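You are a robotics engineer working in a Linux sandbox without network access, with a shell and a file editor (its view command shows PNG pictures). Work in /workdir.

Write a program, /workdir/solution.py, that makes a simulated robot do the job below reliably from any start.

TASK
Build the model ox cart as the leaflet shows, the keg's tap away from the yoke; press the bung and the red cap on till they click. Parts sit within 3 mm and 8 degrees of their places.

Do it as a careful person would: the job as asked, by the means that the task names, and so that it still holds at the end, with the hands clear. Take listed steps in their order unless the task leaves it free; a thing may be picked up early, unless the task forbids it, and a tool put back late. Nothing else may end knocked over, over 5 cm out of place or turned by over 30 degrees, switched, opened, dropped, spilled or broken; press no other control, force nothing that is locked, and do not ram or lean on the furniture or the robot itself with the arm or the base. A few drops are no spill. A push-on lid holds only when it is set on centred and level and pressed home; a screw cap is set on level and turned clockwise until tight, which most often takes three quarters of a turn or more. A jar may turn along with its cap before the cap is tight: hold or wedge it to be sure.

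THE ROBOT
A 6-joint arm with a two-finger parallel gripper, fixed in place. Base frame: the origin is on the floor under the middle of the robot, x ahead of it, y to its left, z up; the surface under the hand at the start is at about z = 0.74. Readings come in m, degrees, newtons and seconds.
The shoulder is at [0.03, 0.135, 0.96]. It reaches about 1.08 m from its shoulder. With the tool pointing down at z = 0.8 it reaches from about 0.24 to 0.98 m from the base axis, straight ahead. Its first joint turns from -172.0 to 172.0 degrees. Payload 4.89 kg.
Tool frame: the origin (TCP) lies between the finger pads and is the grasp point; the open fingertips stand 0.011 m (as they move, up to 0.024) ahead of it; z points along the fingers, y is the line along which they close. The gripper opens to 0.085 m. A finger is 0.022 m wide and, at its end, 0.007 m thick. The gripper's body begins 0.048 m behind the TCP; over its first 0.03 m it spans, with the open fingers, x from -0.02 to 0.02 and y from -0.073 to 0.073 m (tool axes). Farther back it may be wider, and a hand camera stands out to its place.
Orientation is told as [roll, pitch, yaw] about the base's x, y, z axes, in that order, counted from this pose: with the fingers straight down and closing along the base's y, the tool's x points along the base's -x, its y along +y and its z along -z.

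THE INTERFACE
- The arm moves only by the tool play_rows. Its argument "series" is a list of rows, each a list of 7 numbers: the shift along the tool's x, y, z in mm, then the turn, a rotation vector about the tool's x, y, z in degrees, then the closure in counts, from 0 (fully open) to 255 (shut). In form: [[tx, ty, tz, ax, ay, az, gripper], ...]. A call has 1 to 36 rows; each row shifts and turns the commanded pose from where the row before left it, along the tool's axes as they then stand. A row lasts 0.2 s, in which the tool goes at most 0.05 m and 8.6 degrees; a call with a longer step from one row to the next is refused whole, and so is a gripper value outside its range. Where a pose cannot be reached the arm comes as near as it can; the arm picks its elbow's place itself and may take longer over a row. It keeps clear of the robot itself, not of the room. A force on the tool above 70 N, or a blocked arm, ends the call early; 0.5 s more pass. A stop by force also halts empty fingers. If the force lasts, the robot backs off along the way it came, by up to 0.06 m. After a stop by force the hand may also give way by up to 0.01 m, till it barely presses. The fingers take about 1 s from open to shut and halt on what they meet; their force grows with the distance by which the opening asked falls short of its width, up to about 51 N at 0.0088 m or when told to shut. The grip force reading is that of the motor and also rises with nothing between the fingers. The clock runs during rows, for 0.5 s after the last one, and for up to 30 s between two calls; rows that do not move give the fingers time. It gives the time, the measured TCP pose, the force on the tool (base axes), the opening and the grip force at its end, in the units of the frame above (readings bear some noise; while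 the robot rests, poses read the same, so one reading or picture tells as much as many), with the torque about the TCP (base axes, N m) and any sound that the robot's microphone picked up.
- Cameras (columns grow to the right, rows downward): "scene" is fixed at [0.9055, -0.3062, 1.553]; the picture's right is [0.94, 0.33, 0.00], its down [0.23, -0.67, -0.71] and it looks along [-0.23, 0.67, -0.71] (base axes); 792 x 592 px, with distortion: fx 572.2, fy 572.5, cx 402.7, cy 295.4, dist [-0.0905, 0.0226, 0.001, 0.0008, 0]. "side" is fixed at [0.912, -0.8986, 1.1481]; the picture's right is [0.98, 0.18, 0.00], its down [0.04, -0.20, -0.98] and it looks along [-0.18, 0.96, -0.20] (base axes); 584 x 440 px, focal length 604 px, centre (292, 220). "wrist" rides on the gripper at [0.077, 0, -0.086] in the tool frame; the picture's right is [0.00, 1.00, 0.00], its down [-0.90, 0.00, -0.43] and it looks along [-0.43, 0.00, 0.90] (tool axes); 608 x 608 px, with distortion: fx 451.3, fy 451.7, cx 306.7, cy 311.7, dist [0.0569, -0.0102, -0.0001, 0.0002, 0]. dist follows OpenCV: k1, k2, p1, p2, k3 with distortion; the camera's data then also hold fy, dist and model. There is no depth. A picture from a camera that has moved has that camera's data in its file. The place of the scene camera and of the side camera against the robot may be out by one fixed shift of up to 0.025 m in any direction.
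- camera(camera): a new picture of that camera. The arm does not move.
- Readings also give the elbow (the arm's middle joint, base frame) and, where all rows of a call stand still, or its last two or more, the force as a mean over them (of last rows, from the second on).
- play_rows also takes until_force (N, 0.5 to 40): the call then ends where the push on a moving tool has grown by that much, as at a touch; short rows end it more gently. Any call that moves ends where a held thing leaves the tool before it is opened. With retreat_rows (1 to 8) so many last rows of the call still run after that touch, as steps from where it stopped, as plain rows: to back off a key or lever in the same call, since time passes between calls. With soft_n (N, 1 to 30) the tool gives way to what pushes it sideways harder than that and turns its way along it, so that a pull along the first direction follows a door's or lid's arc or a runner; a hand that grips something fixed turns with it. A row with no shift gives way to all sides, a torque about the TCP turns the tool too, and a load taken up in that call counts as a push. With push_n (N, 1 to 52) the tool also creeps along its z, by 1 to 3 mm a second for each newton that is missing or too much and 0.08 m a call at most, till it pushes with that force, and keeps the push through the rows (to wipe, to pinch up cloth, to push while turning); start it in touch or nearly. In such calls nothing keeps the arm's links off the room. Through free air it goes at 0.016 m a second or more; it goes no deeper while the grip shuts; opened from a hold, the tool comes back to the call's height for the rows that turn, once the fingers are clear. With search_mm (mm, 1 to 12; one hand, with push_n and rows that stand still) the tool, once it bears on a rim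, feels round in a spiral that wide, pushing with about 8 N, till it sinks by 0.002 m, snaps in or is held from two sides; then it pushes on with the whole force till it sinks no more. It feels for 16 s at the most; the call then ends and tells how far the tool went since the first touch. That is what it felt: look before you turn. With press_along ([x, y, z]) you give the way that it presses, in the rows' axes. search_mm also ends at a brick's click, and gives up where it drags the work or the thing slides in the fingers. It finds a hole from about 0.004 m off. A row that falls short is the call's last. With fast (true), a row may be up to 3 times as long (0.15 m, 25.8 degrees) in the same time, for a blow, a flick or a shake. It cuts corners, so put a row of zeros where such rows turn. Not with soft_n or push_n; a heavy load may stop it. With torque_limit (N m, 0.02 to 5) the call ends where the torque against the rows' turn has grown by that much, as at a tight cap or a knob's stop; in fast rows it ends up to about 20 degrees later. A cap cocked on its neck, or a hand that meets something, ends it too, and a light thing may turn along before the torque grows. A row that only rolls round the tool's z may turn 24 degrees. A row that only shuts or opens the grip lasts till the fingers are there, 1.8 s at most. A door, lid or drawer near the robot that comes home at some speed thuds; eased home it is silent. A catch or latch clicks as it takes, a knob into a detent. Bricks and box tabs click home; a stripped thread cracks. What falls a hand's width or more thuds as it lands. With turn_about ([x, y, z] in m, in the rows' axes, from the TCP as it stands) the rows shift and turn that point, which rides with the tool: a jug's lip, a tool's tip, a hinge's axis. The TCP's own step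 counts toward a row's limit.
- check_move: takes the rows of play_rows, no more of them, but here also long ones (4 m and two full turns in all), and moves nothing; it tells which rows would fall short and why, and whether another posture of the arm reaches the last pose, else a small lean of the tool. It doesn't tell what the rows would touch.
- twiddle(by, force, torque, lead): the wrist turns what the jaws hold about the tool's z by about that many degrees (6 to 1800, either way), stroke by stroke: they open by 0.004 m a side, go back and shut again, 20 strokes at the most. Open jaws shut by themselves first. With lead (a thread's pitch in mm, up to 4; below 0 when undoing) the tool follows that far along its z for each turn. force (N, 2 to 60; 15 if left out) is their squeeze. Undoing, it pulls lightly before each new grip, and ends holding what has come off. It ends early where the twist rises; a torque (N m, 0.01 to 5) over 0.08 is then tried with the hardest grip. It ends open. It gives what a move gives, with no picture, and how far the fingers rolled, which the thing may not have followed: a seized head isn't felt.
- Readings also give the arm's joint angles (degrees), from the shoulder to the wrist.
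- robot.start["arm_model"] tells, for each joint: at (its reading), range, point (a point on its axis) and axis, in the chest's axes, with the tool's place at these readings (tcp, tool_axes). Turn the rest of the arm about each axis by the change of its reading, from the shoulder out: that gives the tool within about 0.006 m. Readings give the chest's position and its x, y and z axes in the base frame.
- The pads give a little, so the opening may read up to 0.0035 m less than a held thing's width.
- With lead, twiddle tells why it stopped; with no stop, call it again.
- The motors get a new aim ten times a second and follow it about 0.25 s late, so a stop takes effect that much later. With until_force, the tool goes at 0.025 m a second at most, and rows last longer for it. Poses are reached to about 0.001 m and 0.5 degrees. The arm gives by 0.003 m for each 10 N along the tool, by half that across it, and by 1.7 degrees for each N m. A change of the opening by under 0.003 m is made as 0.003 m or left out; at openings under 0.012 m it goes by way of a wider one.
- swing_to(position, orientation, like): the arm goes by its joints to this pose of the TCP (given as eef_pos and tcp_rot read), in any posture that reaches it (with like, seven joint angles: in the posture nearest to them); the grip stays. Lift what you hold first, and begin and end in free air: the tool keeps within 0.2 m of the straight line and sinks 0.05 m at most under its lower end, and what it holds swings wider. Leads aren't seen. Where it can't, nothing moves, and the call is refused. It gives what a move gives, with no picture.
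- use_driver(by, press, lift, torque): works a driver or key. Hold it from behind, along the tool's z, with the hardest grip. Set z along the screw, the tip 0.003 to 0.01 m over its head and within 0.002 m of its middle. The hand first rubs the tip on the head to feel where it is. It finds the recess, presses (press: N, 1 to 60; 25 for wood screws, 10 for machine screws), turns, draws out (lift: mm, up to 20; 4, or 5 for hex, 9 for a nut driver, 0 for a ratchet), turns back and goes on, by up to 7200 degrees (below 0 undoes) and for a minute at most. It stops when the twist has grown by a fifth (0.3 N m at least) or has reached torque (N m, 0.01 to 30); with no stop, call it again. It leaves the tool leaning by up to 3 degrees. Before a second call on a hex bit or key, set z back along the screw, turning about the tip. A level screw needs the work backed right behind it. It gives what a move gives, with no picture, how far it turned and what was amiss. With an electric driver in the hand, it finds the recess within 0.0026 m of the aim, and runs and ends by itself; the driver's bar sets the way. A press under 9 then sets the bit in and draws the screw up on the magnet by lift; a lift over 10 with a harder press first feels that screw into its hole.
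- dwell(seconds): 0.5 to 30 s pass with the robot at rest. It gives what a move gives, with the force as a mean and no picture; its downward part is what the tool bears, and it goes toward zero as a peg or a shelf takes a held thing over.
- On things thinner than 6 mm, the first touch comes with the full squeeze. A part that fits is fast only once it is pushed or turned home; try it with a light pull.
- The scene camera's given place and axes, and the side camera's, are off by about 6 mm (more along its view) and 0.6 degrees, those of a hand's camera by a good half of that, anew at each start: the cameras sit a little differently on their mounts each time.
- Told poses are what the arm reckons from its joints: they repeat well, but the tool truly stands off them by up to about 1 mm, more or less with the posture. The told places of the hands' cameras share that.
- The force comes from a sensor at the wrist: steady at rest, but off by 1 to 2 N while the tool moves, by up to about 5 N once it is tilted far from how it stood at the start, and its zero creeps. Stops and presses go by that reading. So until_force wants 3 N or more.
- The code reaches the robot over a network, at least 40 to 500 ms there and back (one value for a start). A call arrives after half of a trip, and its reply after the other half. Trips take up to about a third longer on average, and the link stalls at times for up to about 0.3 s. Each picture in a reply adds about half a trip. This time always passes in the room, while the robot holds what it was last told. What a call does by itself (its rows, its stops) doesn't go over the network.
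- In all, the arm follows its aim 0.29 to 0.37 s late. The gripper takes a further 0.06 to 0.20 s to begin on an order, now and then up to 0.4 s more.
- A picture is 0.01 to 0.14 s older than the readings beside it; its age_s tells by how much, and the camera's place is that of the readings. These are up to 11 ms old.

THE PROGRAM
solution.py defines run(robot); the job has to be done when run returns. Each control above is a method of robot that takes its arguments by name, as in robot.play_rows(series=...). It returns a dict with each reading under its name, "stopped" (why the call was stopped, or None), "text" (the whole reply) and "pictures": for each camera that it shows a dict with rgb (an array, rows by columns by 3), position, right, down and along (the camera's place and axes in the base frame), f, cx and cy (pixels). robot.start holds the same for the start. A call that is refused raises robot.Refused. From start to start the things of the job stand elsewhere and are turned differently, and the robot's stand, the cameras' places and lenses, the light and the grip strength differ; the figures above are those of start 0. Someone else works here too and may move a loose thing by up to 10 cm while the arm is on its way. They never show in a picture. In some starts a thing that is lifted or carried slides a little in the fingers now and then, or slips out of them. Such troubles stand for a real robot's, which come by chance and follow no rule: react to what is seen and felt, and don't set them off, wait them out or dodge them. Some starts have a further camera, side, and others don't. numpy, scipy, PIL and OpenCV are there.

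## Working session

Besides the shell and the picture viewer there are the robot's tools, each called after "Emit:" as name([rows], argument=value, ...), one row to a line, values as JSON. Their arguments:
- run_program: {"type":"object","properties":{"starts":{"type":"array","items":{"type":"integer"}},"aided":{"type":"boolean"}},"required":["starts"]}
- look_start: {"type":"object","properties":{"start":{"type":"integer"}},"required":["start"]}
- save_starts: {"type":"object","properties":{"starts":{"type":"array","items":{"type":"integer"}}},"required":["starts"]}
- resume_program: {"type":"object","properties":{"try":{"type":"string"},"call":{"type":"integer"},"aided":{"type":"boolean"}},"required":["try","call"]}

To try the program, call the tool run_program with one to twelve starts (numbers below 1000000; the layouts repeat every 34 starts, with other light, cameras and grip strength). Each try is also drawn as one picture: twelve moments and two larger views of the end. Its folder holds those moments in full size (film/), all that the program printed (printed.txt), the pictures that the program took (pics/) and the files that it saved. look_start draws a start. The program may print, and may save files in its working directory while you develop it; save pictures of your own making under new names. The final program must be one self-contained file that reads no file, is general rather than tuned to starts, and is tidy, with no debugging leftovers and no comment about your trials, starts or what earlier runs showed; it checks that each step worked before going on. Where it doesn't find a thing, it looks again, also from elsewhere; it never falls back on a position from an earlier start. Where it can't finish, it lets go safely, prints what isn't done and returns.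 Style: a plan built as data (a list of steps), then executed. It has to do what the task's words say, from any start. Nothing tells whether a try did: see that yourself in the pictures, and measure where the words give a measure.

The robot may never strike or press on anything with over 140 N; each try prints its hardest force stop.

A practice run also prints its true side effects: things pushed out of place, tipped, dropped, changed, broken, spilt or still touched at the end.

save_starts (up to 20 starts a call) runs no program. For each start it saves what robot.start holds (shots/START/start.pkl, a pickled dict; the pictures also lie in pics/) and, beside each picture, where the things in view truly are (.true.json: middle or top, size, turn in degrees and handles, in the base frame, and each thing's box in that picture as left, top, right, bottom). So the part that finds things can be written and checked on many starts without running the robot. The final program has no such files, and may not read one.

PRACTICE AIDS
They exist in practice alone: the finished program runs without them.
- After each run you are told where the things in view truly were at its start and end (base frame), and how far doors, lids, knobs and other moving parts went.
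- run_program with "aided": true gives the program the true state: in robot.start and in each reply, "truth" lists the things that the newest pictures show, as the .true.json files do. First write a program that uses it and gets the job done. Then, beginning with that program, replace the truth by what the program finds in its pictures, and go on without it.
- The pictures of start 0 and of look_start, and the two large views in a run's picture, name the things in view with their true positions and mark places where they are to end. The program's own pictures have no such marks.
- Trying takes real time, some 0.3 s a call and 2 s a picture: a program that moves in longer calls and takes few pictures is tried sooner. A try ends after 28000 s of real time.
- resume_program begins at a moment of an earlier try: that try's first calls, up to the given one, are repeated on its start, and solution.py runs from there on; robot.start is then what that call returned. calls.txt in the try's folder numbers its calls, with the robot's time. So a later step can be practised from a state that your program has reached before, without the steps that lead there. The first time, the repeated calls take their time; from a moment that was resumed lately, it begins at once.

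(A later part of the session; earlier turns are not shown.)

```bash
cd /workdir && ls -la && ls src runs && wc -l src/*.py && cat src/a_geo.py
```

```text
total 88
drwxr-xr-x  8 agent agent 4096 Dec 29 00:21 .
drwxr-xr-x 22 root  root  4096 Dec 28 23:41 ..
-rw-r--r--  1 agent agent  210 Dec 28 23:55 dev.py
-rw-r--r--  1 agent agent 1134 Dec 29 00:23 exp1.py
-rw-r--r--  1 agent agent 2438 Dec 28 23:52 exp_common.py
-rw-r--r--  1 agent agent 2413 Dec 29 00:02 fit_frame.py
-rw-r--r--  1 agent agent 2809 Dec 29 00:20 fit_joint.py
-rw-r--r--  1 agent agent 2113 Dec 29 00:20 fit_pad.py
-rw-r--r--  1 agent agent 5931 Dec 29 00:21 fit_parts.py
drwxr-xr-x  2 agent agent 4096 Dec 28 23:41 pics
drwxr-xr-x 18 agent agent 4096 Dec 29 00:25 runs
-rw-r--r--  1 agent agent 6235 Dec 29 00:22 shapefit.py
-rw-r--r--  1 agent agent  674 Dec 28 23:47 sheet.py
drwxr-xr-x 42 agent agent 4096 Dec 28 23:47 shots
-rw-r--r--  1 agent agent 7795 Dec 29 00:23 solution.py
drwxr-xr-x  2 agent agent 4096 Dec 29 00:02 src
drwxr-xr-x  3 agent agent 4096 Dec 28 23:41 start0
-rw-r--r--  1 agent agent  258 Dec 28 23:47 truth.py
drwxr-xr-x  2 agent agent 4096 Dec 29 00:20 v
runs:
002_start1
004_start0
005_start1
006_start19
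007_start0
007_start12
007_start13
007_start16
007_start2
007_start21
007_start23
007_start29
007_start3
007_start5
007_start7
007_start9

src:
a_geo.py
b_shape.py
d_view.py
  130 src/a_geo.py
  138 src/b_shape.py
  141 src/d_view.py
  409 total
import time

import cv2
import numpy as np
from scipy import ndimage
from scipy.spatial import ConvexHull
from scipy.spatial.transform import Rotation

X, Y, Z = np.eye(3)
TOOL_DOWN = np.diag([-1.0, 1.0, -1.0])


# ---------------------------------------------------------------- geometry (mm, degrees, 4 x 4 poses)

def unit(v):
    v = np.asarray(v, float)
    return v / (np.linalg.norm(v, axis=-1, keepdims=True) + 1e-12)


def pose(p=(0, 0, 0), R=None):
    T = np.eye(4)
    T[:3, 3] = p
    if R is not None:
        T[:3, :3] = R
    return T


def turn(axis, degrees):
    return cv2.Rodrigues(unit(axis) * np.radians(degrees))[0]


def rotvec(R):
    return Rotation.from_matrix(R).as_rotvec(degrees=True)


def from_rotvec(v):
    return cv2.Rodrigues(np.radians(np.asarray(v, float)))[0]


def inv(T):
    return pose(-T[:3, :3].T @ T[:3, 3], T[:3, :3].T)


def apply(T, points):
    return np.asarray(points, float) @ T[:3, :3].T + T[:3, 3]


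def shifted(T, v):
    return pose(T[:3, 3] + v, T[:3, :3])


def heading(degrees):
    return np.array([np.cos(np.radians(degrees)), np.sin(np.radians(degrees)), 0.0])


def bearing(v):
    return np.degrees(np.arctan2(v[1], v[0]))


def angle(a, b):
    return np.degrees(np.arccos(np.clip(unit(a) @ unit(b), -1, 1)))


def apart(A, B):
    """Distance and angle between two poses."""
    return np.linalg.norm(A[:3, 3] - B[:3, 3]), np.linalg.norm(rotvec(A[:3, :3].T @ B[:3, :3]))


def between(A, B, s):
    R = A[:3, :3] @ from_rotvec(s * rotvec(A[:3, :3].T @ B[:3, :3]))
    return pose((1 - s) * A[:3, 3] + s * B[:3, 3], R)


def axes(z, y):
    """The rotation with this z axis and a y axis as near as can be to y."""
    z = unit(z)
    x = unit(np.cross(y, z))
    return np.c_[x, np.cross(z, x), z]


# ---------------------------------------------------------------- the arm's kinematics

class Kinematics:
    UPPER, FORE, SIDE, WRIST, TOOL = 425.0, 392.0, 134.0, 100.0, 242.0
    LOW = np.array([-165, -90, 12, -60, 20, -171])
    HIGH = np.array([165, 105, 155, 265, 160, 171])

    def __init__(self, start):
        self.base = 1000 * (np.array(start["chest position"]) + start["arm_model"]["point"][0])

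    def joints(self, T):
        """Joint angles for a tool pose with the elbow up, or None out of reach."""
        z = T[:3, 2]
        c = T[:3, 3] - self.TOOL * z - self.base
        r = np.hypot(c[0], c[1])
        if r < self.SIDE + 60:
            return None
        q1 = np.arctan2(c[1], c[0]) - np.arcsin(self.SIDE / r)
        e, n = np.array([np.cos(q1), np.sin(q1), 0]), np.array([-np.sin(q1), np.cos(q1), 0])
        pitch = np.arctan2(-z @ e, -z[2])
        w = np.cos(pitch) * e - np.sin(pitch) * Z
        u = c - self.WRIST * w
        k = ((u @ e) ** 2 + u[2] ** 2 - self.UPPER ** 2 - self.FORE ** 2) / (2 * self.UPPER * self.FORE)
        if abs(k) > 1:
            return None
        q3 = np.arccos(k)
        q2 = np.arctan2(u @ e, u[2]) - np.arctan2(self.FORE * np.sin(q3), self.UPPER + self.FORE * k)
        q5 = np.arccos(np.clip(z @ n, -1, 1))
        q6 = np.arctan2(w @ T[:3, 1], -w @ T[:3, 0])
        q = np.degrees([q1, q2, q3, q2 + q3 - pitch, q5, q6])
        return q if np.all(q > self.LOW) and np.all(q < self.HIGH) else None

    def links(self, q):
        """Tool pose, and the places of the elbow and the three wrist joints."""
        q1, q2, q3, q4, q5, q6 = np.radians(q)
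        e, n = np.array([np.cos(q1), np.sin(q1), 0]), np.array([-np.sin(q1), np.cos(q1), 0])
        pitch = q2 + q3 - q4
        elbow = self.base + self.UPPER * (np.sin(q2) * e + np.cos(q2) * Z)
        first = elbow + self.FORE * (np.sin(q2 + q3) * e + np.cos(q2 + q3) * Z)
        w = np.cos(pitch) * e - np.sin(pitch) * Z
        z = np.sin(q5) * (-np.sin(pitch) * e - np.cos(pitch) * Z) + np.cos(q5) * n
        x = -np.cos(q6) * w - np.sin(q6) * np.cross(z, w)
        second = first + self.SIDE * n
        third = second + self.WRIST * w
        return pose(third + self.TOOL * z, np.c_[x, np.cross(z, x), z]), np.array([elbow, first, second, third])


def told_pose(reply):
    R = Rotation.from_euler("xyz", reply["tcp_rot"], degrees=True).as_matrix() @ TOOL_DOWN
    return pose(1000 * np.array(reply["eef_pos"]), R)
```

```bash
cd /workdir && cat src/b_shape.py src/d_view.py
```

```text
# ---------------------------------------------------------------- shapes

def lying(z, y=Z, at=(0, 0, 0)):
    """A pose for a primitive whose own z axis runs along z."""
    return pose(at, axes(z, y))


def circle(radius, n=24):
    a = 2 * np.pi * (np.arange(n) + 0.5) / n
    return radius * np.c_[np.cos(a), np.sin(a)]


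def rectangle(x0, x1, y0, y1):
    return np.array([[x0, y0], [x1, y0], [x1, y1], [x0, y1]], float)


def mirrored(half):
    """An anticlockwise outline from its right half, given from the bottom up."""
    half = np.array(half, float)
    return np.r_[half, half[::-1] * [-1, 1]]


class Shape:
    """A thing as convex solids (for hiding and touching) and edges (for finding it in pictures)."""

    def __init__(self):
        self.solids, self.paints, self.lines = [], [], []

    def solid(self, points, paint=None, T=np.eye(4)):
        self.solids.append(apply(T, points))
        self.paints.append(paint)

    def line(self, T, a, b, n1, n2, sharp):
        """Edges from a to b between faces with normals n1 and n2. Unless sharp they show only in outline."""
        R = T[:3, :3]
        n1, n2 = (np.broadcast_to(n, np.shape(a)) @ R.T for n in (n1, n2))
        self.lines.append(np.c_[apply(T, a), apply(T, b), n1, n2, np.broadcast_to(sharp, len(a))])

    def prism(self, outline, lo, hi, paint=None, T=np.eye(4), seen=True):
        outline = np.array(outline, float)
        low, high = (np.c_[outline, np.full(len(outline), z)] for z in (lo, hi))
        side = unit(np.cross(np.roll(low, -1, 0) - low, Z))
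        before = np.roll(side, 1, 0)
        if seen:
            self.line(T, low, np.roll(low, -1, 0), side, -Z, True)
            self.line(T, high, np.roll(high, -1, 0), side, Z, True)
            self.line(T, low, high, before, side, (before * side).sum(1) < 0.85)
        pieces = [outline]
        if np.cross(before, side)[:, 2].min() < -1e-6:
            pieces, after, xs = [], np.roll(outline, -1, 0), np.unique(outline[:, 0])
            for x0, x1 in zip(xs, xs[1:]):
                spans = [(a, b) for a, b in zip(outline, after) if min(a[0], b[0]) <= x0 and max(a[0], b[0]) >= x1]
                pieces.append([(x, a[1] + (b[1] - a[1]) * (x - a[0]) / (b[0] - a[0]))
                               for a, b in spans for x in (x0, x1)])
        for piece in pieces:
            self.solid([(x, y, z) for x, y in piece for z in (lo, hi)], paint, T)

    def box(self, x, y, z, paint=None, T=np.eye(4), seen=True):
        self.prism(rectangle(*x, *y), *z, paint, T, seen)

    def lathe(self, profile, paint=None, T=np.eye(4), n=24, rings=None, seen=True):
        """A convex turned piece from (radius, z) pairs; rings names the corners that show as edges."""
        profile = np.array(profile, float)
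        hoops = [np.c_[circle(r, n), np.full(n, z)] for r, z in profile]
        self.solid(np.concatenate([h[::2] for h in hoops]), paint, T)
        if not seen:
            return
        out = unit(np.c_[circle(1, n) + np.roll(circle(1, n), -1, 0), np.zeros(n)])
        normals = [unit(dz * out - dr * Z) for dr, dz in np.diff(profile, axis=0)]
        normals = [np.tile(-Z, (n, 1))] + normals + [np.tile(Z, (n, 1))]
        for i, hoop in enumerate(hoops):
            sharp = normals[i][0] @ normals[i + 1][0] < 0.5 if rings is None else i in rings
            self.line(T, hoop, np.roll(hoop, -1, 0), normals[i], normals[i + 1], sharp)
            if i:
                self.line(T, hoops[i - 1], hoop, normals[i], np.roll(normals[i], 1, 0), False)

    def rim(self, points, normal, T=np.eye(4)):
        """The rim of a hole."""
        self.line(T, points, np.roll(points, -1, 0), normal, normal, True)

    def opening(self, outline, z, T=np.eye(4)):
        self.rim(np.c_[outline, np.full(len(outline), z)], Z, T)

    def bore(self, radius, x, y, barrel, T):
        """The rim of a hole down z into a barrel of that radius which lies along x."""
        xy = circle(radius, 16)
        points = np.c_[xy + (x, y), np.sqrt(barrel ** 2 - xy[:, 1] ** 2)]
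        self.rim(points, unit((points - (0, y, 0)) * (0, 1, 1)), T)

    def done(self):
        self.edges = np.concatenate(self.lines) if self.lines else np.zeros((0, 13))
        hulls = [np.unique(np.round(ConvexHull(s).equations, 4), axis=0) for s in self.solids]
        self.planes = np.concatenate(hulls).astype(np.float32)
        self.first = np.cumsum([0] + [len(h) for h in hulls[:-1]])
        self.corners = np.concatenate(self.solids)
        self.lo, self.hi = self.corners.min(0), self.corners.max(0)
        self.middle = (self.lo + self.hi) / 2
        self.radius = np.linalg.norm(self.corners - self.middle, axis=1).max()
        return self

    def distance(self, points):
        """A lower bound of each point's distance, below zero inside."""
        d = points.astype(np.float32) @ self.planes[:, :3].T + self.planes[:, 3]
        return np.maximum.reduceat(d, self.first, 1).min(1)

    def hides(self, points, eye, grown=-0.25):
        """Which points this shape hides from the eye."""
        hidden = np.zeros(len(points), bool)
        way = unit(eye - points)
        near = np.linalg.norm(np.cross(way, self.middle - points), axis=1) < self.radius + abs(grown)
        if near.any():
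            height = points[near].astype(np.float32) @ self.planes[:, :3].T + (self.planes[:, 3] - np.float32(grown))
            rate = way[near].astype(np.float32) @ self.planes[:, :3].T + np.float32(1e-9)
            reach = -height / rate
            enter = np.maximum.reduceat(np.where(rate < 0, reach, 0), self.first, 1)
            leave = np.minimum.reduceat(np.where(rate > 0, reach, 1e4), self.first, 1)
            far = np.linalg.norm(eye - points[near], axis=1)[:, None]
            hidden[near] = ((leave > np.maximum(enter, 0) + 0.2) & (enter < far)).any(1)
        return hidden

    def samples(self, eye, spacing):
        """Points on the edges that face the eye: edge numbers, places along them, and whether in outline."""
        a, b, n1, n2, sharp = np.split(self.edges, [3, 6, 9, 12], 1)
        way = unit(eye - (a + b) / 2)
        f1, f2 = (n1 * way).sum(1), (n2 * way).sum(1)
        outline = f1 * f2 <= 0
        use = np.flatnonzero(outline | (sharp[:, 0] > 0) & (np.maximum(f1, f2) > 0.2))
        ends = np.r_[0, np.cumsum(np.linalg.norm(np.cross(b[use] - a[use], way[use]), axis=1))]
        along = np.arange(spacing / 2, ends[-1], spacing)
        i = np.searchsorted(ends, along) - 1
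        return use[i], (along - ends[i]) / (ends[i + 1] - ends[i]), outline[use[i]]


def fingertip(opening):
    """How far the fingertips stand ahead of the TCP."""
    return np.sqrt(57.5 ** 2 - (opening / 2 - 5.7) ** 2) - 33.0


# ---------------------------------------------------------------- pictures and edge fitting

def camera_pose(picture):
    R = Rotation.from_matrix(np.c_[picture["right"], picture["down"], picture["along"]]).as_matrix()
    return pose(1000 * np.array(picture["position"]), R)


class View:
    """A picture, where it was taken from, and the shapes that ride with the camera and block it."""

    def __init__(self, picture, T, tool=None, blockers=()):
        self.T, self.tool, self.blockers = T, tool, list(blockers)
        self.rgb = np.asarray(picture["rgb"])
        self.image = cv2.GaussianBlur(self.rgb.astype(np.float32), (0, 0), 0.6)
        self.focal = np.array([picture["f"], picture.get("fy", picture["f"])])
        self.centre = np.array([picture["cx"], picture["cy"]])
        self.k1, self.k2, self.p1, self.p2 = picture.get("dist", np.zeros(5))[:4]
        self.size = np.array(self.rgb.shape[1::-1])

    def bend(self, xy):
        x, y = xy[..., 0], xy[..., 1]
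        r2 = np.minimum(x * x + y * y, 1.5)
        k = 1 + r2 * (self.k1 + self.k2 * r2)
        return np.stack([x * k + 2 * self.p1 * x * y + self.p2 * (r2 + 2 * x * x),
                         y * k + 2 * self.p2 * x * y + self.p1 * (r2 + 2 * y * y)], -1)

    def project(self, points):
        c = (points - self.T[:3, 3]) @ self.T[:3, :3]
        return self.bend(c[..., :2] / np.maximum(c[..., 2:], 1.0)) * self.focal + self.centre

    def rays(self, uv):
        want = xy = (np.asarray(uv, float) - self.centre) / self.focal
        for _ in range(5):
            xy = xy + want - self.bend(xy)
        return np.concatenate([xy, np.ones(xy.shape[:-1] + (1,))], -1) @ self.T[:3, :3].T

    def on_level(self, uv, z):
        way = self.rays(uv)
        return self.T[:3, 3] + way * (z - self.T[2, 3]) / np.minimum(way[..., 2:], -0.02)

    def inside(self, uv, margin=3):
        return np.all((uv > margin) & (uv < self.size - 1 - margin), -1)

    def sees(self, points, others=()):
        """Which points lie in the picture with nothing in front of them."""
        seen = self.inside(self.project(points))
        for shape, T in [*self.blockers, *others]:
            back = inv(T)
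            seen[seen] = ~shape.hides(apply(back, points[seen]), apply(back, self.T[:3, 3]), 0.3)
        return seen


def read(image, uv):
    uv = uv.astype(np.float32)
    return cv2.remap(image, uv[..., 0], uv[..., 1], cv2.INTER_LINEAR, borderMode=cv2.BORDER_REPLICATE)


class Trace:
    """The visible edges of a shape at a pose, as points of one view with the normals across them."""

    def __init__(self, shape, T, view, others=(), count=350):
        eye = apply(inv(T), view.T[:3, 3])
        pixel = np.linalg.norm(eye - shape.middle) / view.focal[0]
        edge, t, outline = shape.samples(eye, max(2.0 * pixel, 14 * shape.radius / count))
        a, b = shape.edges[edge, :3], shape.edges[edge, 3:6]
        local = a + t[:, None] * (b - a)
        keep = view.sees(apply(T, local), others) if len(local) else np.zeros(0, bool)
        if keep.any():
            keep[keep] = ~shape.hides(local[keep], eye)
        self.view, self.edge, self.t, self.outline, self.local = view, edge[keep], t[keep], outline[keep], local[keep]
        points = apply(T, self.local)
        self.uv = view.project(points)
        along = unit(view.project(points + 0.1 * unit(b - a)[keep] @ T[:3, :3].T) - self.uv)
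        self.normal = along[:, ::-1] * [1, -1]

    def search(self, reach):
        """For each point, the offset (px) of the best picture edge within reach, and its contrast."""
        if not len(self.uv):
            self.offset = self.contrast = np.zeros(0)
            return self
        s = np.arange(-reach - 1, reach + 1.01, 0.5)
        line = self.uv[:, None] + s[:, None] * self.normal[:, None]
        side = (self.normal[:, ::-1] * [1, -1])[:, None]
        profile = sum(read(self.view.image, line + k * side) for k in (-1, 0, 1)) / 3
        slope = np.linalg.norm(profile[:, 2:] - profile[:, :-2], axis=2)
        mid = slope[:, 1:-1]
        peak = (mid >= slope[:, :-2]) & (mid > slope[:, 2:])
        contrast = mid / (20 + profile[:, 2:-2].mean(2))
        merit = peak * np.minimum(contrast, 0.3) * np.exp(-0.5 * (s[2:-2] / (0.6 * reach)) ** 2)
        i, rows = merit.argmax(1), np.arange(len(mid))
        before, here, after = slope[rows, i], slope[rows, i + 1], slope[rows, i + 2]
        self.offset = s[i + 2] + 0.25 * np.clip((after - before) / (2 * here - before - after + 1e-6), -1, 1)
        self.contrast = contrast[rows, i] * peak[rows, i]
        self.goal = ((self.uv + self.offset[:, None] * self.normal) * self.normal).sum(1)
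        return self

    def errors(self, T, scale):
        """Misfits (px) at pose T, their weights, the points, and the misfits' gradients by the points."""
        points = apply(T, self.local)
        miss = self.goal - (self.view.project(points) * self.normal).sum(1)
        weight = np.clip((self.contrast - 0.03) / 0.1, 0, 1) * np.clip(1 - (miss / scale) ** 2, 0, 1) ** 2
        c = (points - self.view.T[:3, 3]) @ self.view.T[:3, :3]
        across = np.c_[self.normal, -(self.normal * c[:, :2]).sum(1) / c[:, 2]] * self.view.focal[0] / c[:, 2:]
        return miss, weight, points, across @ self.view.T[:3, :3].T


def nudged(T, step):
    """T shifted (mm) and turned about its own origin (degrees) in the outer axes."""
    return pose(T[:3, 3] + step[:3], from_rotvec(step[3:]) @ T[:3, :3])


def gradient(points, across, about):
    return np.c_[across, np.radians(np.cross(points - about, across))]


def fit(shape, T, views, spread, others=(), reaches=(8, 5, 3, 2), prior=None):
    """Refines a pose on the edges in the views; spread is how far (mm, degrees) it may be from the prior."""
    prior = T if prior is None else prior
    stiff = np.diag(1 / np.square(np.asarray(spread, float))) if np.ndim(spread) == 1 else spread
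    for reach in reaches:
        traces = [Trace(shape, T, v, others).search(reach) for v in views]
        traces = [t for t in traces if len(t.uv)]
        for scale in (1.5, 1.0, 0.7):
            H = stiff.copy()
            g = stiff @ np.r_[prior[:3, 3] - T[:3, 3], rotvec(prior[:3, :3] @ T[:3, :3].T)]
            for trace in traces:
                miss, weight, points, across = trace.errors(T, max(scale * reach, 1.3))
                J = gradient(points, across, T[:3, 3])
                weight = weight / (0.3 * reach) ** 2
                H, g = H + J.T @ (J * weight[:, None]), g + J.T @ (weight * miss)
            T = nudged(T, np.linalg.solve(H, g))
    return T


def agreement(shape, T, views, others=()):
    """The share of a shape's visible edges that the views show, and how many edge points were looked at."""
    traces = [Trace(shape, T, v, others).search(2) for v in views]
    hits = np.concatenate([(np.abs(t.offset) < 1.0) * np.clip((t.contrast - 0.03) / 0.07, 0, 1) for t in traces])
    return (hits.mean() if len(hits) else 0.0), len(hits)
```

```bash
cd /workdir && cat dev.py sheet.py truth.py exp_common.py shapefit.py fit_pad.py
```

```text
import pickle,glob,json,sys,os
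for f in sorted(glob.glob('/workdir/src/[a-y]_*.py')): exec(compile(open(f).read(),f,'exec'))
from sheet import sheet
np.set_printoptions(precision=2,suppress=True,linewidth=200)
import sys,cv2,numpy as np
def sheet(files,out,cols=3,scale=1.0,labels=None):
    ims=[]
    for i,f in enumerate(files):
        im=cv2.imread(f) if isinstance(f,str) else f.copy()
        if scale!=1: im=cv2.resize(im,None,fx=scale,fy=scale,interpolation=cv2.INTER_AREA if scale<1 else cv2.INTER_CUBIC)
        if labels: cv2.putText(im,str(labels[i]),(5,20),0,0.6,(0,255,255),2)
        ims.append(im)
    h=max(i.shape[0] for i in ims);w=max(i.shape[1] for i in ims)
    rows=(len(ims)+cols-1)//cols
    S=np.zeros((rows*h,cols*w,3),np.uint8)
    for k,i in enumerate(ims):
        S[k//cols*h:k//cols*h+i.shape[0],k%cols*w:k%cols*w+i.shape[1]]=i
    cv2.imwrite(out,S)
import json,pickle,numpy as np,glob
def things(s):
    th={}
    for f in sorted(glob.glob(f'/workdir/shots/{s}/pics/*.true.json')):
        for t in json.load(open(f))['things']:
            th[(t['name'],tuple(t['centre']))]=t
    return list(th.values())
import pickle
CAMP=np.array([77,0,-86.]); CAMR=np.array([[0,1,0],[-0.9022,0,-0.4313],[-0.4313,0,0.9022]]).T
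def campose(eye,target,down):
    a=unit(np.array(target,float)-eye)
    d=np.array(down,float); d=unit(d-a*(d@a))
    R=np.c_[np.cross(d,a),d,a]@CAMR.T
    R=Rotation.from_matrix(R).as_matrix()
    return pose(np.array(eye)-R@CAMP,R)
class A:
    def __init__(s,robot):
        s.r=robot; s.K=Kinematics(robot.start); s.last=robot.start; s.T=told_pose(robot.start); s.g=0; s.log=[]; s.cmd=s.T.copy()
    def rows(s,poses,g=None,**kw):
        if g is not None: s.g=g
        out=[];P=s.cmd
        for Q in poses:
            D=inv(P)@Q; out.append([*map(float,D[:3,3]),*map(float,rotvec(D[:3,:3])),int(s.g)]); P=Q
        for i in range(0,len(out),36):
            s.last=s.r.play_rows(series=out[i:i+36],**kw)
        s.T=told_pose(s.last); s.cmd=s.T.copy()
        return s.last
    def line(s,T,step=40,g=None,still=1,**kw):
        d,a=apart(s.cmd,T); n=max(1,int(np.ceil(max(d/step,a/8))))
        return s.rows([between(s.cmd,T,(i+1)/n) for i in range(n)]+[T]*still,g,**kw)
    def jmove(s,T,top=1000):
        q0=s.K.joints(s.cmd); 
        a=s.cmd.copy(); b=T.copy()
        for P in (a,b):
            while P[2,3]<top and s.K.joints(shifted(P,10*Z)) is not None: P[2,3]+=10
        qa,qb=s.K.joints(a),s.K.joints(b)
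        ps=[]
        def seg(f):
            n=1
            while True:
                L=[f(i/n) for i in range(n+1)]
                if all(d<45 and an<8 for d,an in (apart(L[i],L[i+1]) for i in range(n))): return L[1:]
                n+=1
        ps+=seg(lambda t:between(s.cmd,a,t))+seg(lambda t:s.K.links(qa+(qb-qa)*t)[0])+seg(lambda t:between(b,T,t))+[T]
        return s.rows(ps)
    def snap(s,tag,cam='wrist'):
        r=s.r.camera(camera=cam); p=r['pictures'][cam]
        s.log.append(dict(tag=tag,pic=p,T=s.T.copy(),last={k:v for k,v in s.last.items() if k not in('pictures','truth')},truth=r.get('truth')))
    def orbit(s,tag,c,dist,elev,az):
        eye=np.array(c)+dist*(np.cos(np.radians(elev))*heading(az)+np.sin(np.radians(elev))*Z)
        T=campose(eye,c,-heading(az) if elev>45 else -Z)
        if elev<=45: T=campose(eye,c,Z*-1)
        if s.K.joints(T) is None: 
            T=campose(eye,c,heading(az) if elev>45 else Z)
            if s.K.joints(T) is None: return False
        s.jmove(T); s.snap(tag); return True
    def save(s): pickle.dump(s.log,open('log.pkl','wb'))
from dev import *
from scipy.optimize import least_squares
import scipy.sparse as sp
MOUNT0=pose([77,0,-86],Rotation.from_matrix(np.array([[0,1,0],[-0.9022,0,-0.4313],[-0.4313,0,0.9022]]).T).as_matrix())
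def handblock(w):
    s=Shape(); t=fingertip(w)
    for k in (-1,1):
        T=pose((0,0,0),np.diag([k,k,1.]))
        s.box((-11,11),(w/2,w/2+9),(t-38,t),T=T,seen=False)
        s.box((-12,12),(w/2,w/2+15),(t-38,t-14),T=T,seen=False)
        s.box((-15,15),(w/2-1,w/2+32),(t-60,t-36),T=T,seen=False)
        s.box((-20,20),(w/2+4,75),(-78,t-45),T=T,seen=False)
    s.box((-20,20),(-40,40),(-78,-62),seen=False)
    return s.done()
def load(run):
    L=pickle.load(open(f'/workdir/runs/{run}/log.pkl','rb'))
    W=[l for l in L if l['pic']['rgb'].shape[0]==608]
    Ms=[inv(l['T'])@camera_pose(l['pic']) for l in W]
    M=pose(np.median([m[:3,3] for m in Ms],0),Rotation.from_matrix([m[:3,:3] for m in Ms]).mean().as_matrix())
    V=[]
    for l in L:
        if l['pic']['rgb'].shape[0]!=608: V.append(None); continue
        tool=camera_pose(l['pic'])@inv(M)
        v=View(l['pic'],tool@M,tool,[(handblock(1000*l['last']['gripper_width']),tool)]); v.tag=l['tag']; v.w=1000*l['last']['gripper_width']; V.append(v)
    return L,V,M
def draw(shape,T,v,s=3,others=(),pad=15,box=None,extra=()):
    t=Trace(shape,T,v,others,count=1500).search(2)
    if not len(t.uv): return np.zeros((10,10,3),np.uint8)
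    lo=np.maximum(t.uv.min(0)-pad,0).astype(int); hi=np.minimum(t.uv.max(0)+pad,v.size).astype(int)
    if box is not None: lo,hi=np.array(box[:2]),np.array(box[2:])
    im=cv2.resize(v.rgb[lo[1]:hi[1],lo[0]:hi[0],::-1],None,fx=s,fy=s,interpolation=cv2.INTER_CUBIC)
    for u,o,c in zip(t.uv,t.offset,t.contrast):
        p=((u-lo+.5)*s-.5); cv2.circle(im,(int(p[0]*16),int(p[1]*16)),14,(0,255,0) if abs(o)<1 and c>.05 else (255,0,255),-1,cv2.LINE_AA,4)
    return im
def fitto(im,n): 
    k=n/max(im.shape[:2]); return cv2.resize(im,None,fx=k,fy=k,interpolation=cv2.INTER_AREA)
def shapefit(build,P,free,groups,reaches=(8,6,4,3,2,2,2),mounts=None,vsd=0.3,spread=(5,5,5,3,3,3),psd=3,lens=False):
    """groups: list of dict(T, views, run, [spread]); mounts: dict run->mount (free if given)"""
    P=dict(P); P0=dict(P)
    for g in groups: g.setdefault('T0',g['T'].copy())
    runs=list(mounts) if mounts else []
    allv=[v for g in groups for v in g['views']]; allv=list({id(v):v for v in allv}.values()); vi={id(v):i for i,v in enumerate(allv)}
    for v in allv: v.d=getattr(v,'d',np.zeros(6))
    nf=len(free); n=nf+6*len(groups)+6*len(runs)+6*len(allv)+4*len(runs); ol=n-4*len(runs)
    og=nf; om=og+6*len(groups); ov=om+6*len(runs)
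    for reach in reaches:
        S=build(P).done(); dE=[]
        for k in free:
            Q=dict(P); Q[k]+=1e-3; dE.append((np.concatenate(build(Q).lines)-S.edges)[:,:6]/1e-3)
        tr=[(gi,Trace(S,g['T'],v,g.get('others',()),count=900).search(reach)) for gi,g in enumerate(groups) for v in g['views']]
        H=np.zeros((n,n)); b=np.zeros(n); res=[]
        for i,k in enumerate(free): H[i,i]+=1/psd**2; b[i]+=(P0[k]-P[k])/psd**2
        for gi,g in enumerate(groups):
            w=1/np.square(np.array(g.get('spread',spread),float)); s=slice(og+6*gi,og+6*gi+6); H[s,s]+=np.diag(w); b[s]+=w*np.r_[g['T0'][:3,3]-g['T'][:3,3],rotvec(g['T0'][:3,:3]@g['T'][:3,:3].T)]
        for ri,r in enumerate(runs):
            s=slice(om+6*ri,om+6*ri+6); H[s,s]+=np.diag([.1]*3+[4]*3)
        for i in range(ol,n): H[i,i]+=1e-2 if lens else 1e9
        for i,v in enumerate(allv):
            w=1/np.square([vsd]*3+[vsd/8]*3); s=slice(ov+6*i,ov+6*i+6); H[s,s]+=np.diag(w); b[s]-=w*v.d
        for gi,t in tr:
            if not len(t.uv): continue
            g=groups[gi]; T=g['T']; v=t.view
            miss,w,pts,ac=t.errors(T,max(reach*1.2,1.5)); w=w/(0.3*reach)**2/4
            J=np.zeros((len(miss),n))
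            for i,d in enumerate(dE):
                dp=d[t.edge,:3]*(1-t.t[:,None])+d[t.edge,3:]*t.t[:,None]; J[:,i]=((dp@T[:3,:3].T)*ac).sum(1)
            J[:,og+6*gi:og+6*gi+6]=gradient(pts,ac,T[:3,3])
            Jc=-gradient(pts,ac,v.T[:3,3]); i=vi[id(v)]
            J[:,ov+6*i:ov+6*i+6]=Jc
            if runs:
                R=v.tool[:3,:3]; ri=runs.index(g['run']); J[:,om+6*ri:om+6*ri+6]=np.c_[Jc[:,:3]@R,Jc[:,3:]@R]
                xy=(t.uv-v.centre)/v.focal; rad=(xy*t.normal).sum(1)
                J[:,ol+4*ri:ol+4*ri+4]=np.c_[rad,t.normal,rad*(xy**2).sum(1)*4.5]
                if g.get('hand'): J[:,ov+6*i:ov+6*i+6]=0
            H+=J.T@(J*w[:,None]); b+=J.T@(w*miss); res.append(miss[w>0.2*w.max()])
        x=np.linalg.solve(H,b)
        for i,k in enumerate(free): P[k]+=x[i]
        for gi,g in enumerate(groups): g['T']=nudged(g['T'],x[og+6*gi:og+6*gi+6])
        for ri,r in enumerate(runs): mounts[r]=nudged(mounts[r],x[om+6*ri:om+6*ri+6])
        for i,v in enumerate(allv):
            d=x[ov+6*i:ov+6*i+6]; v.d=v.d+d
            if not runs: v.T=nudged(v.T,d)
        if runs:
            for v in allv:
                ri=runs.index([g['run'] for g in groups if any(v is u for u in g['views'])][0]); d=x[ol+4*ri:ol+4*ri+4]
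                v.focal=v.focal+d[0]; v.centre=v.centre+d[1:3]; v.k1+=d[3]*0.01
            for g in groups:
                for v in g['views']: v.T=nudged(v.tool@mounts[g['run']],v.d)
    sd=np.sqrt(np.diag(np.linalg.inv(H)))
    print('rms',np.sqrt(np.mean(np.concatenate(res)**2)).round(3),'; '.join(f'{k}={P[k]:.2f}({sd[i]:.2f})' for i,k in enumerate(free)))
    return P
def ortho(v,T,z,xr,yr,s=4):
    xs=np.arange(xr[0],xr[1],1/s); ys=np.arange(yr[1],yr[0],-1/s)
    P=np.stack([*np.meshgrid(xs,ys),np.full((len(ys),len(xs)),z)],-1)
    uv=v.project(apply(T,P.reshape(-1,3))).reshape(len(ys),-1,2).astype('f4')
    im=cv2.remap(v.rgb[:,:,::-1],uv[...,0],uv[...,1],cv2.INTER_CUBIC)
    for x in range(int(xr[0])//10*10,int(xr[1]),10):
        cv2.line(im,(int((x-xr[0])*s),0),(int((x-xr[0])*s),10),(0,255,0),1)
        if x%20==0: cv2.putText(im,str(x),(int((x-xr[0])*s)-8,22),0,0.4,(0,255,0),1)
    for y in range(int(yr[0])//10*10,int(yr[1]),10):
        cv2.line(im,(0,int((yr[1]-y)*s)),(10,int((yr[1]-y)*s)),(0,255,0),1)
        if y%20==0: cv2.putText(im,str(y),(12,int((yr[1]-y)*s)+4),0,0.4,(0,255,0),1)
    return im
from shapefit import *
import fit_frame
def pad(p):
    s=Shape(); g=type('g',(),p)
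    a=np.radians(np.arange(0,91,15))
    half=[(g.hx,-g.L)]+[(g.hx-g.rc+g.rc*np.cos(t),-g.rz+g.rz*np.sin(t)) for t in a]
    T=pose((0,0,g.dz),np.c_[X,Z,-Y])
    s.prism(mirrored(half),-g.t,-g.t0,T=T)
    k=len(s.lines); s.prism(mirrored(half),-g.t0,0,T=T)
    for l in s.lines[k:]: l[:,12]=0
    s.box((-7,7),(g.t-1,g.t+7),(-40,-9),seen=False)
    s.box((-7,7),(2,30),(-60,-g.L-1),seen=False)
    return s
PP=dict(hx=11,L=37.4,rc=5,rz=5,t=6.6,t0=1.3,dz=0)
def pads(w): return [pose((0,k*w/2,fingertip(w)),np.diag([k,k,1.])) for k in (1,-1)]
def coarse(v,S,w):
    tr=[(Trace(S,T,v),T) for T in pads(w)]
    P=np.concatenate([apply(T,t.local) for t,T in tr]); N=np.concatenate([t.normal for t,T in tr])
    g=np.log(v.image.mean(2)+15); g=cv2.GaussianBlur(g,(0,0),1.5); gx,gy=cv2.Sobel(g,5,1,0),cv2.Sobel(g,5,0,1); m=np.hypot(gx,gy)+.3
    G=np.dstack([gx/m,gy/m])
    D=np.stack(np.meshgrid(np.arange(-12,12.1,1),np.arange(-10,10.1,1),np.arange(-16,16.1,1)),-1).reshape(-1,3)@v.T[:3,:3].T
    uv=v.project(P[None,::3]-D[:,None]); sc=np.abs((read(G,uv)*N[::3]).sum(2)).mean(1)
    return D[sc.argmax()],sc.max()
if __name__=='__main__':
    S=pad(PP).done(); G=[]; mounts={}
    for s in range(0,40):
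        d=pickle.load(open(f'shots/{s}/start.pkl','rb')); v=View(d['pictures']['wrist'],MOUNT0.copy(),np.eye(4))
        dd,sc=coarse(v,S,85.1); print(s,dd.round(0),round(sc,2),end=' | ')
        mounts[s]=shifted(MOUNT0,dd); v.T=mounts[s].copy()
        if sc>0.5: G+=[dict(T=T,views=[v],run=s,hand=1,spread=(.05,.05,.05,.05,.05,.05)) for T in pads(85.1)]
    mounts={r:m for r,m in mounts.items() if any(g['run']==r for g in G)}
    P=shapefit(pad,PP,['L','rc','rz','t','hx'],G,reaches=(5,4,3,3,2,2),mounts=mounts)
    E=np.array([np.r_[m[:3,3]-MOUNT0[:3,3],rotvec(m[:3,:3]@MOUNT0[:3,:3].T)] for m in mounts.values()]); print(len(E),E.mean(0),E.std(0),(E[:,:3]@MOUNT0[:3,:3]).std(0)); print(E[1],E[list(mounts).index(19)])
    S=pad(P).done()
    sheet([draw(S,G[i]['T'],G[i]['views'][0],2.5) for i in range(10)],'v/a.png',5)
```

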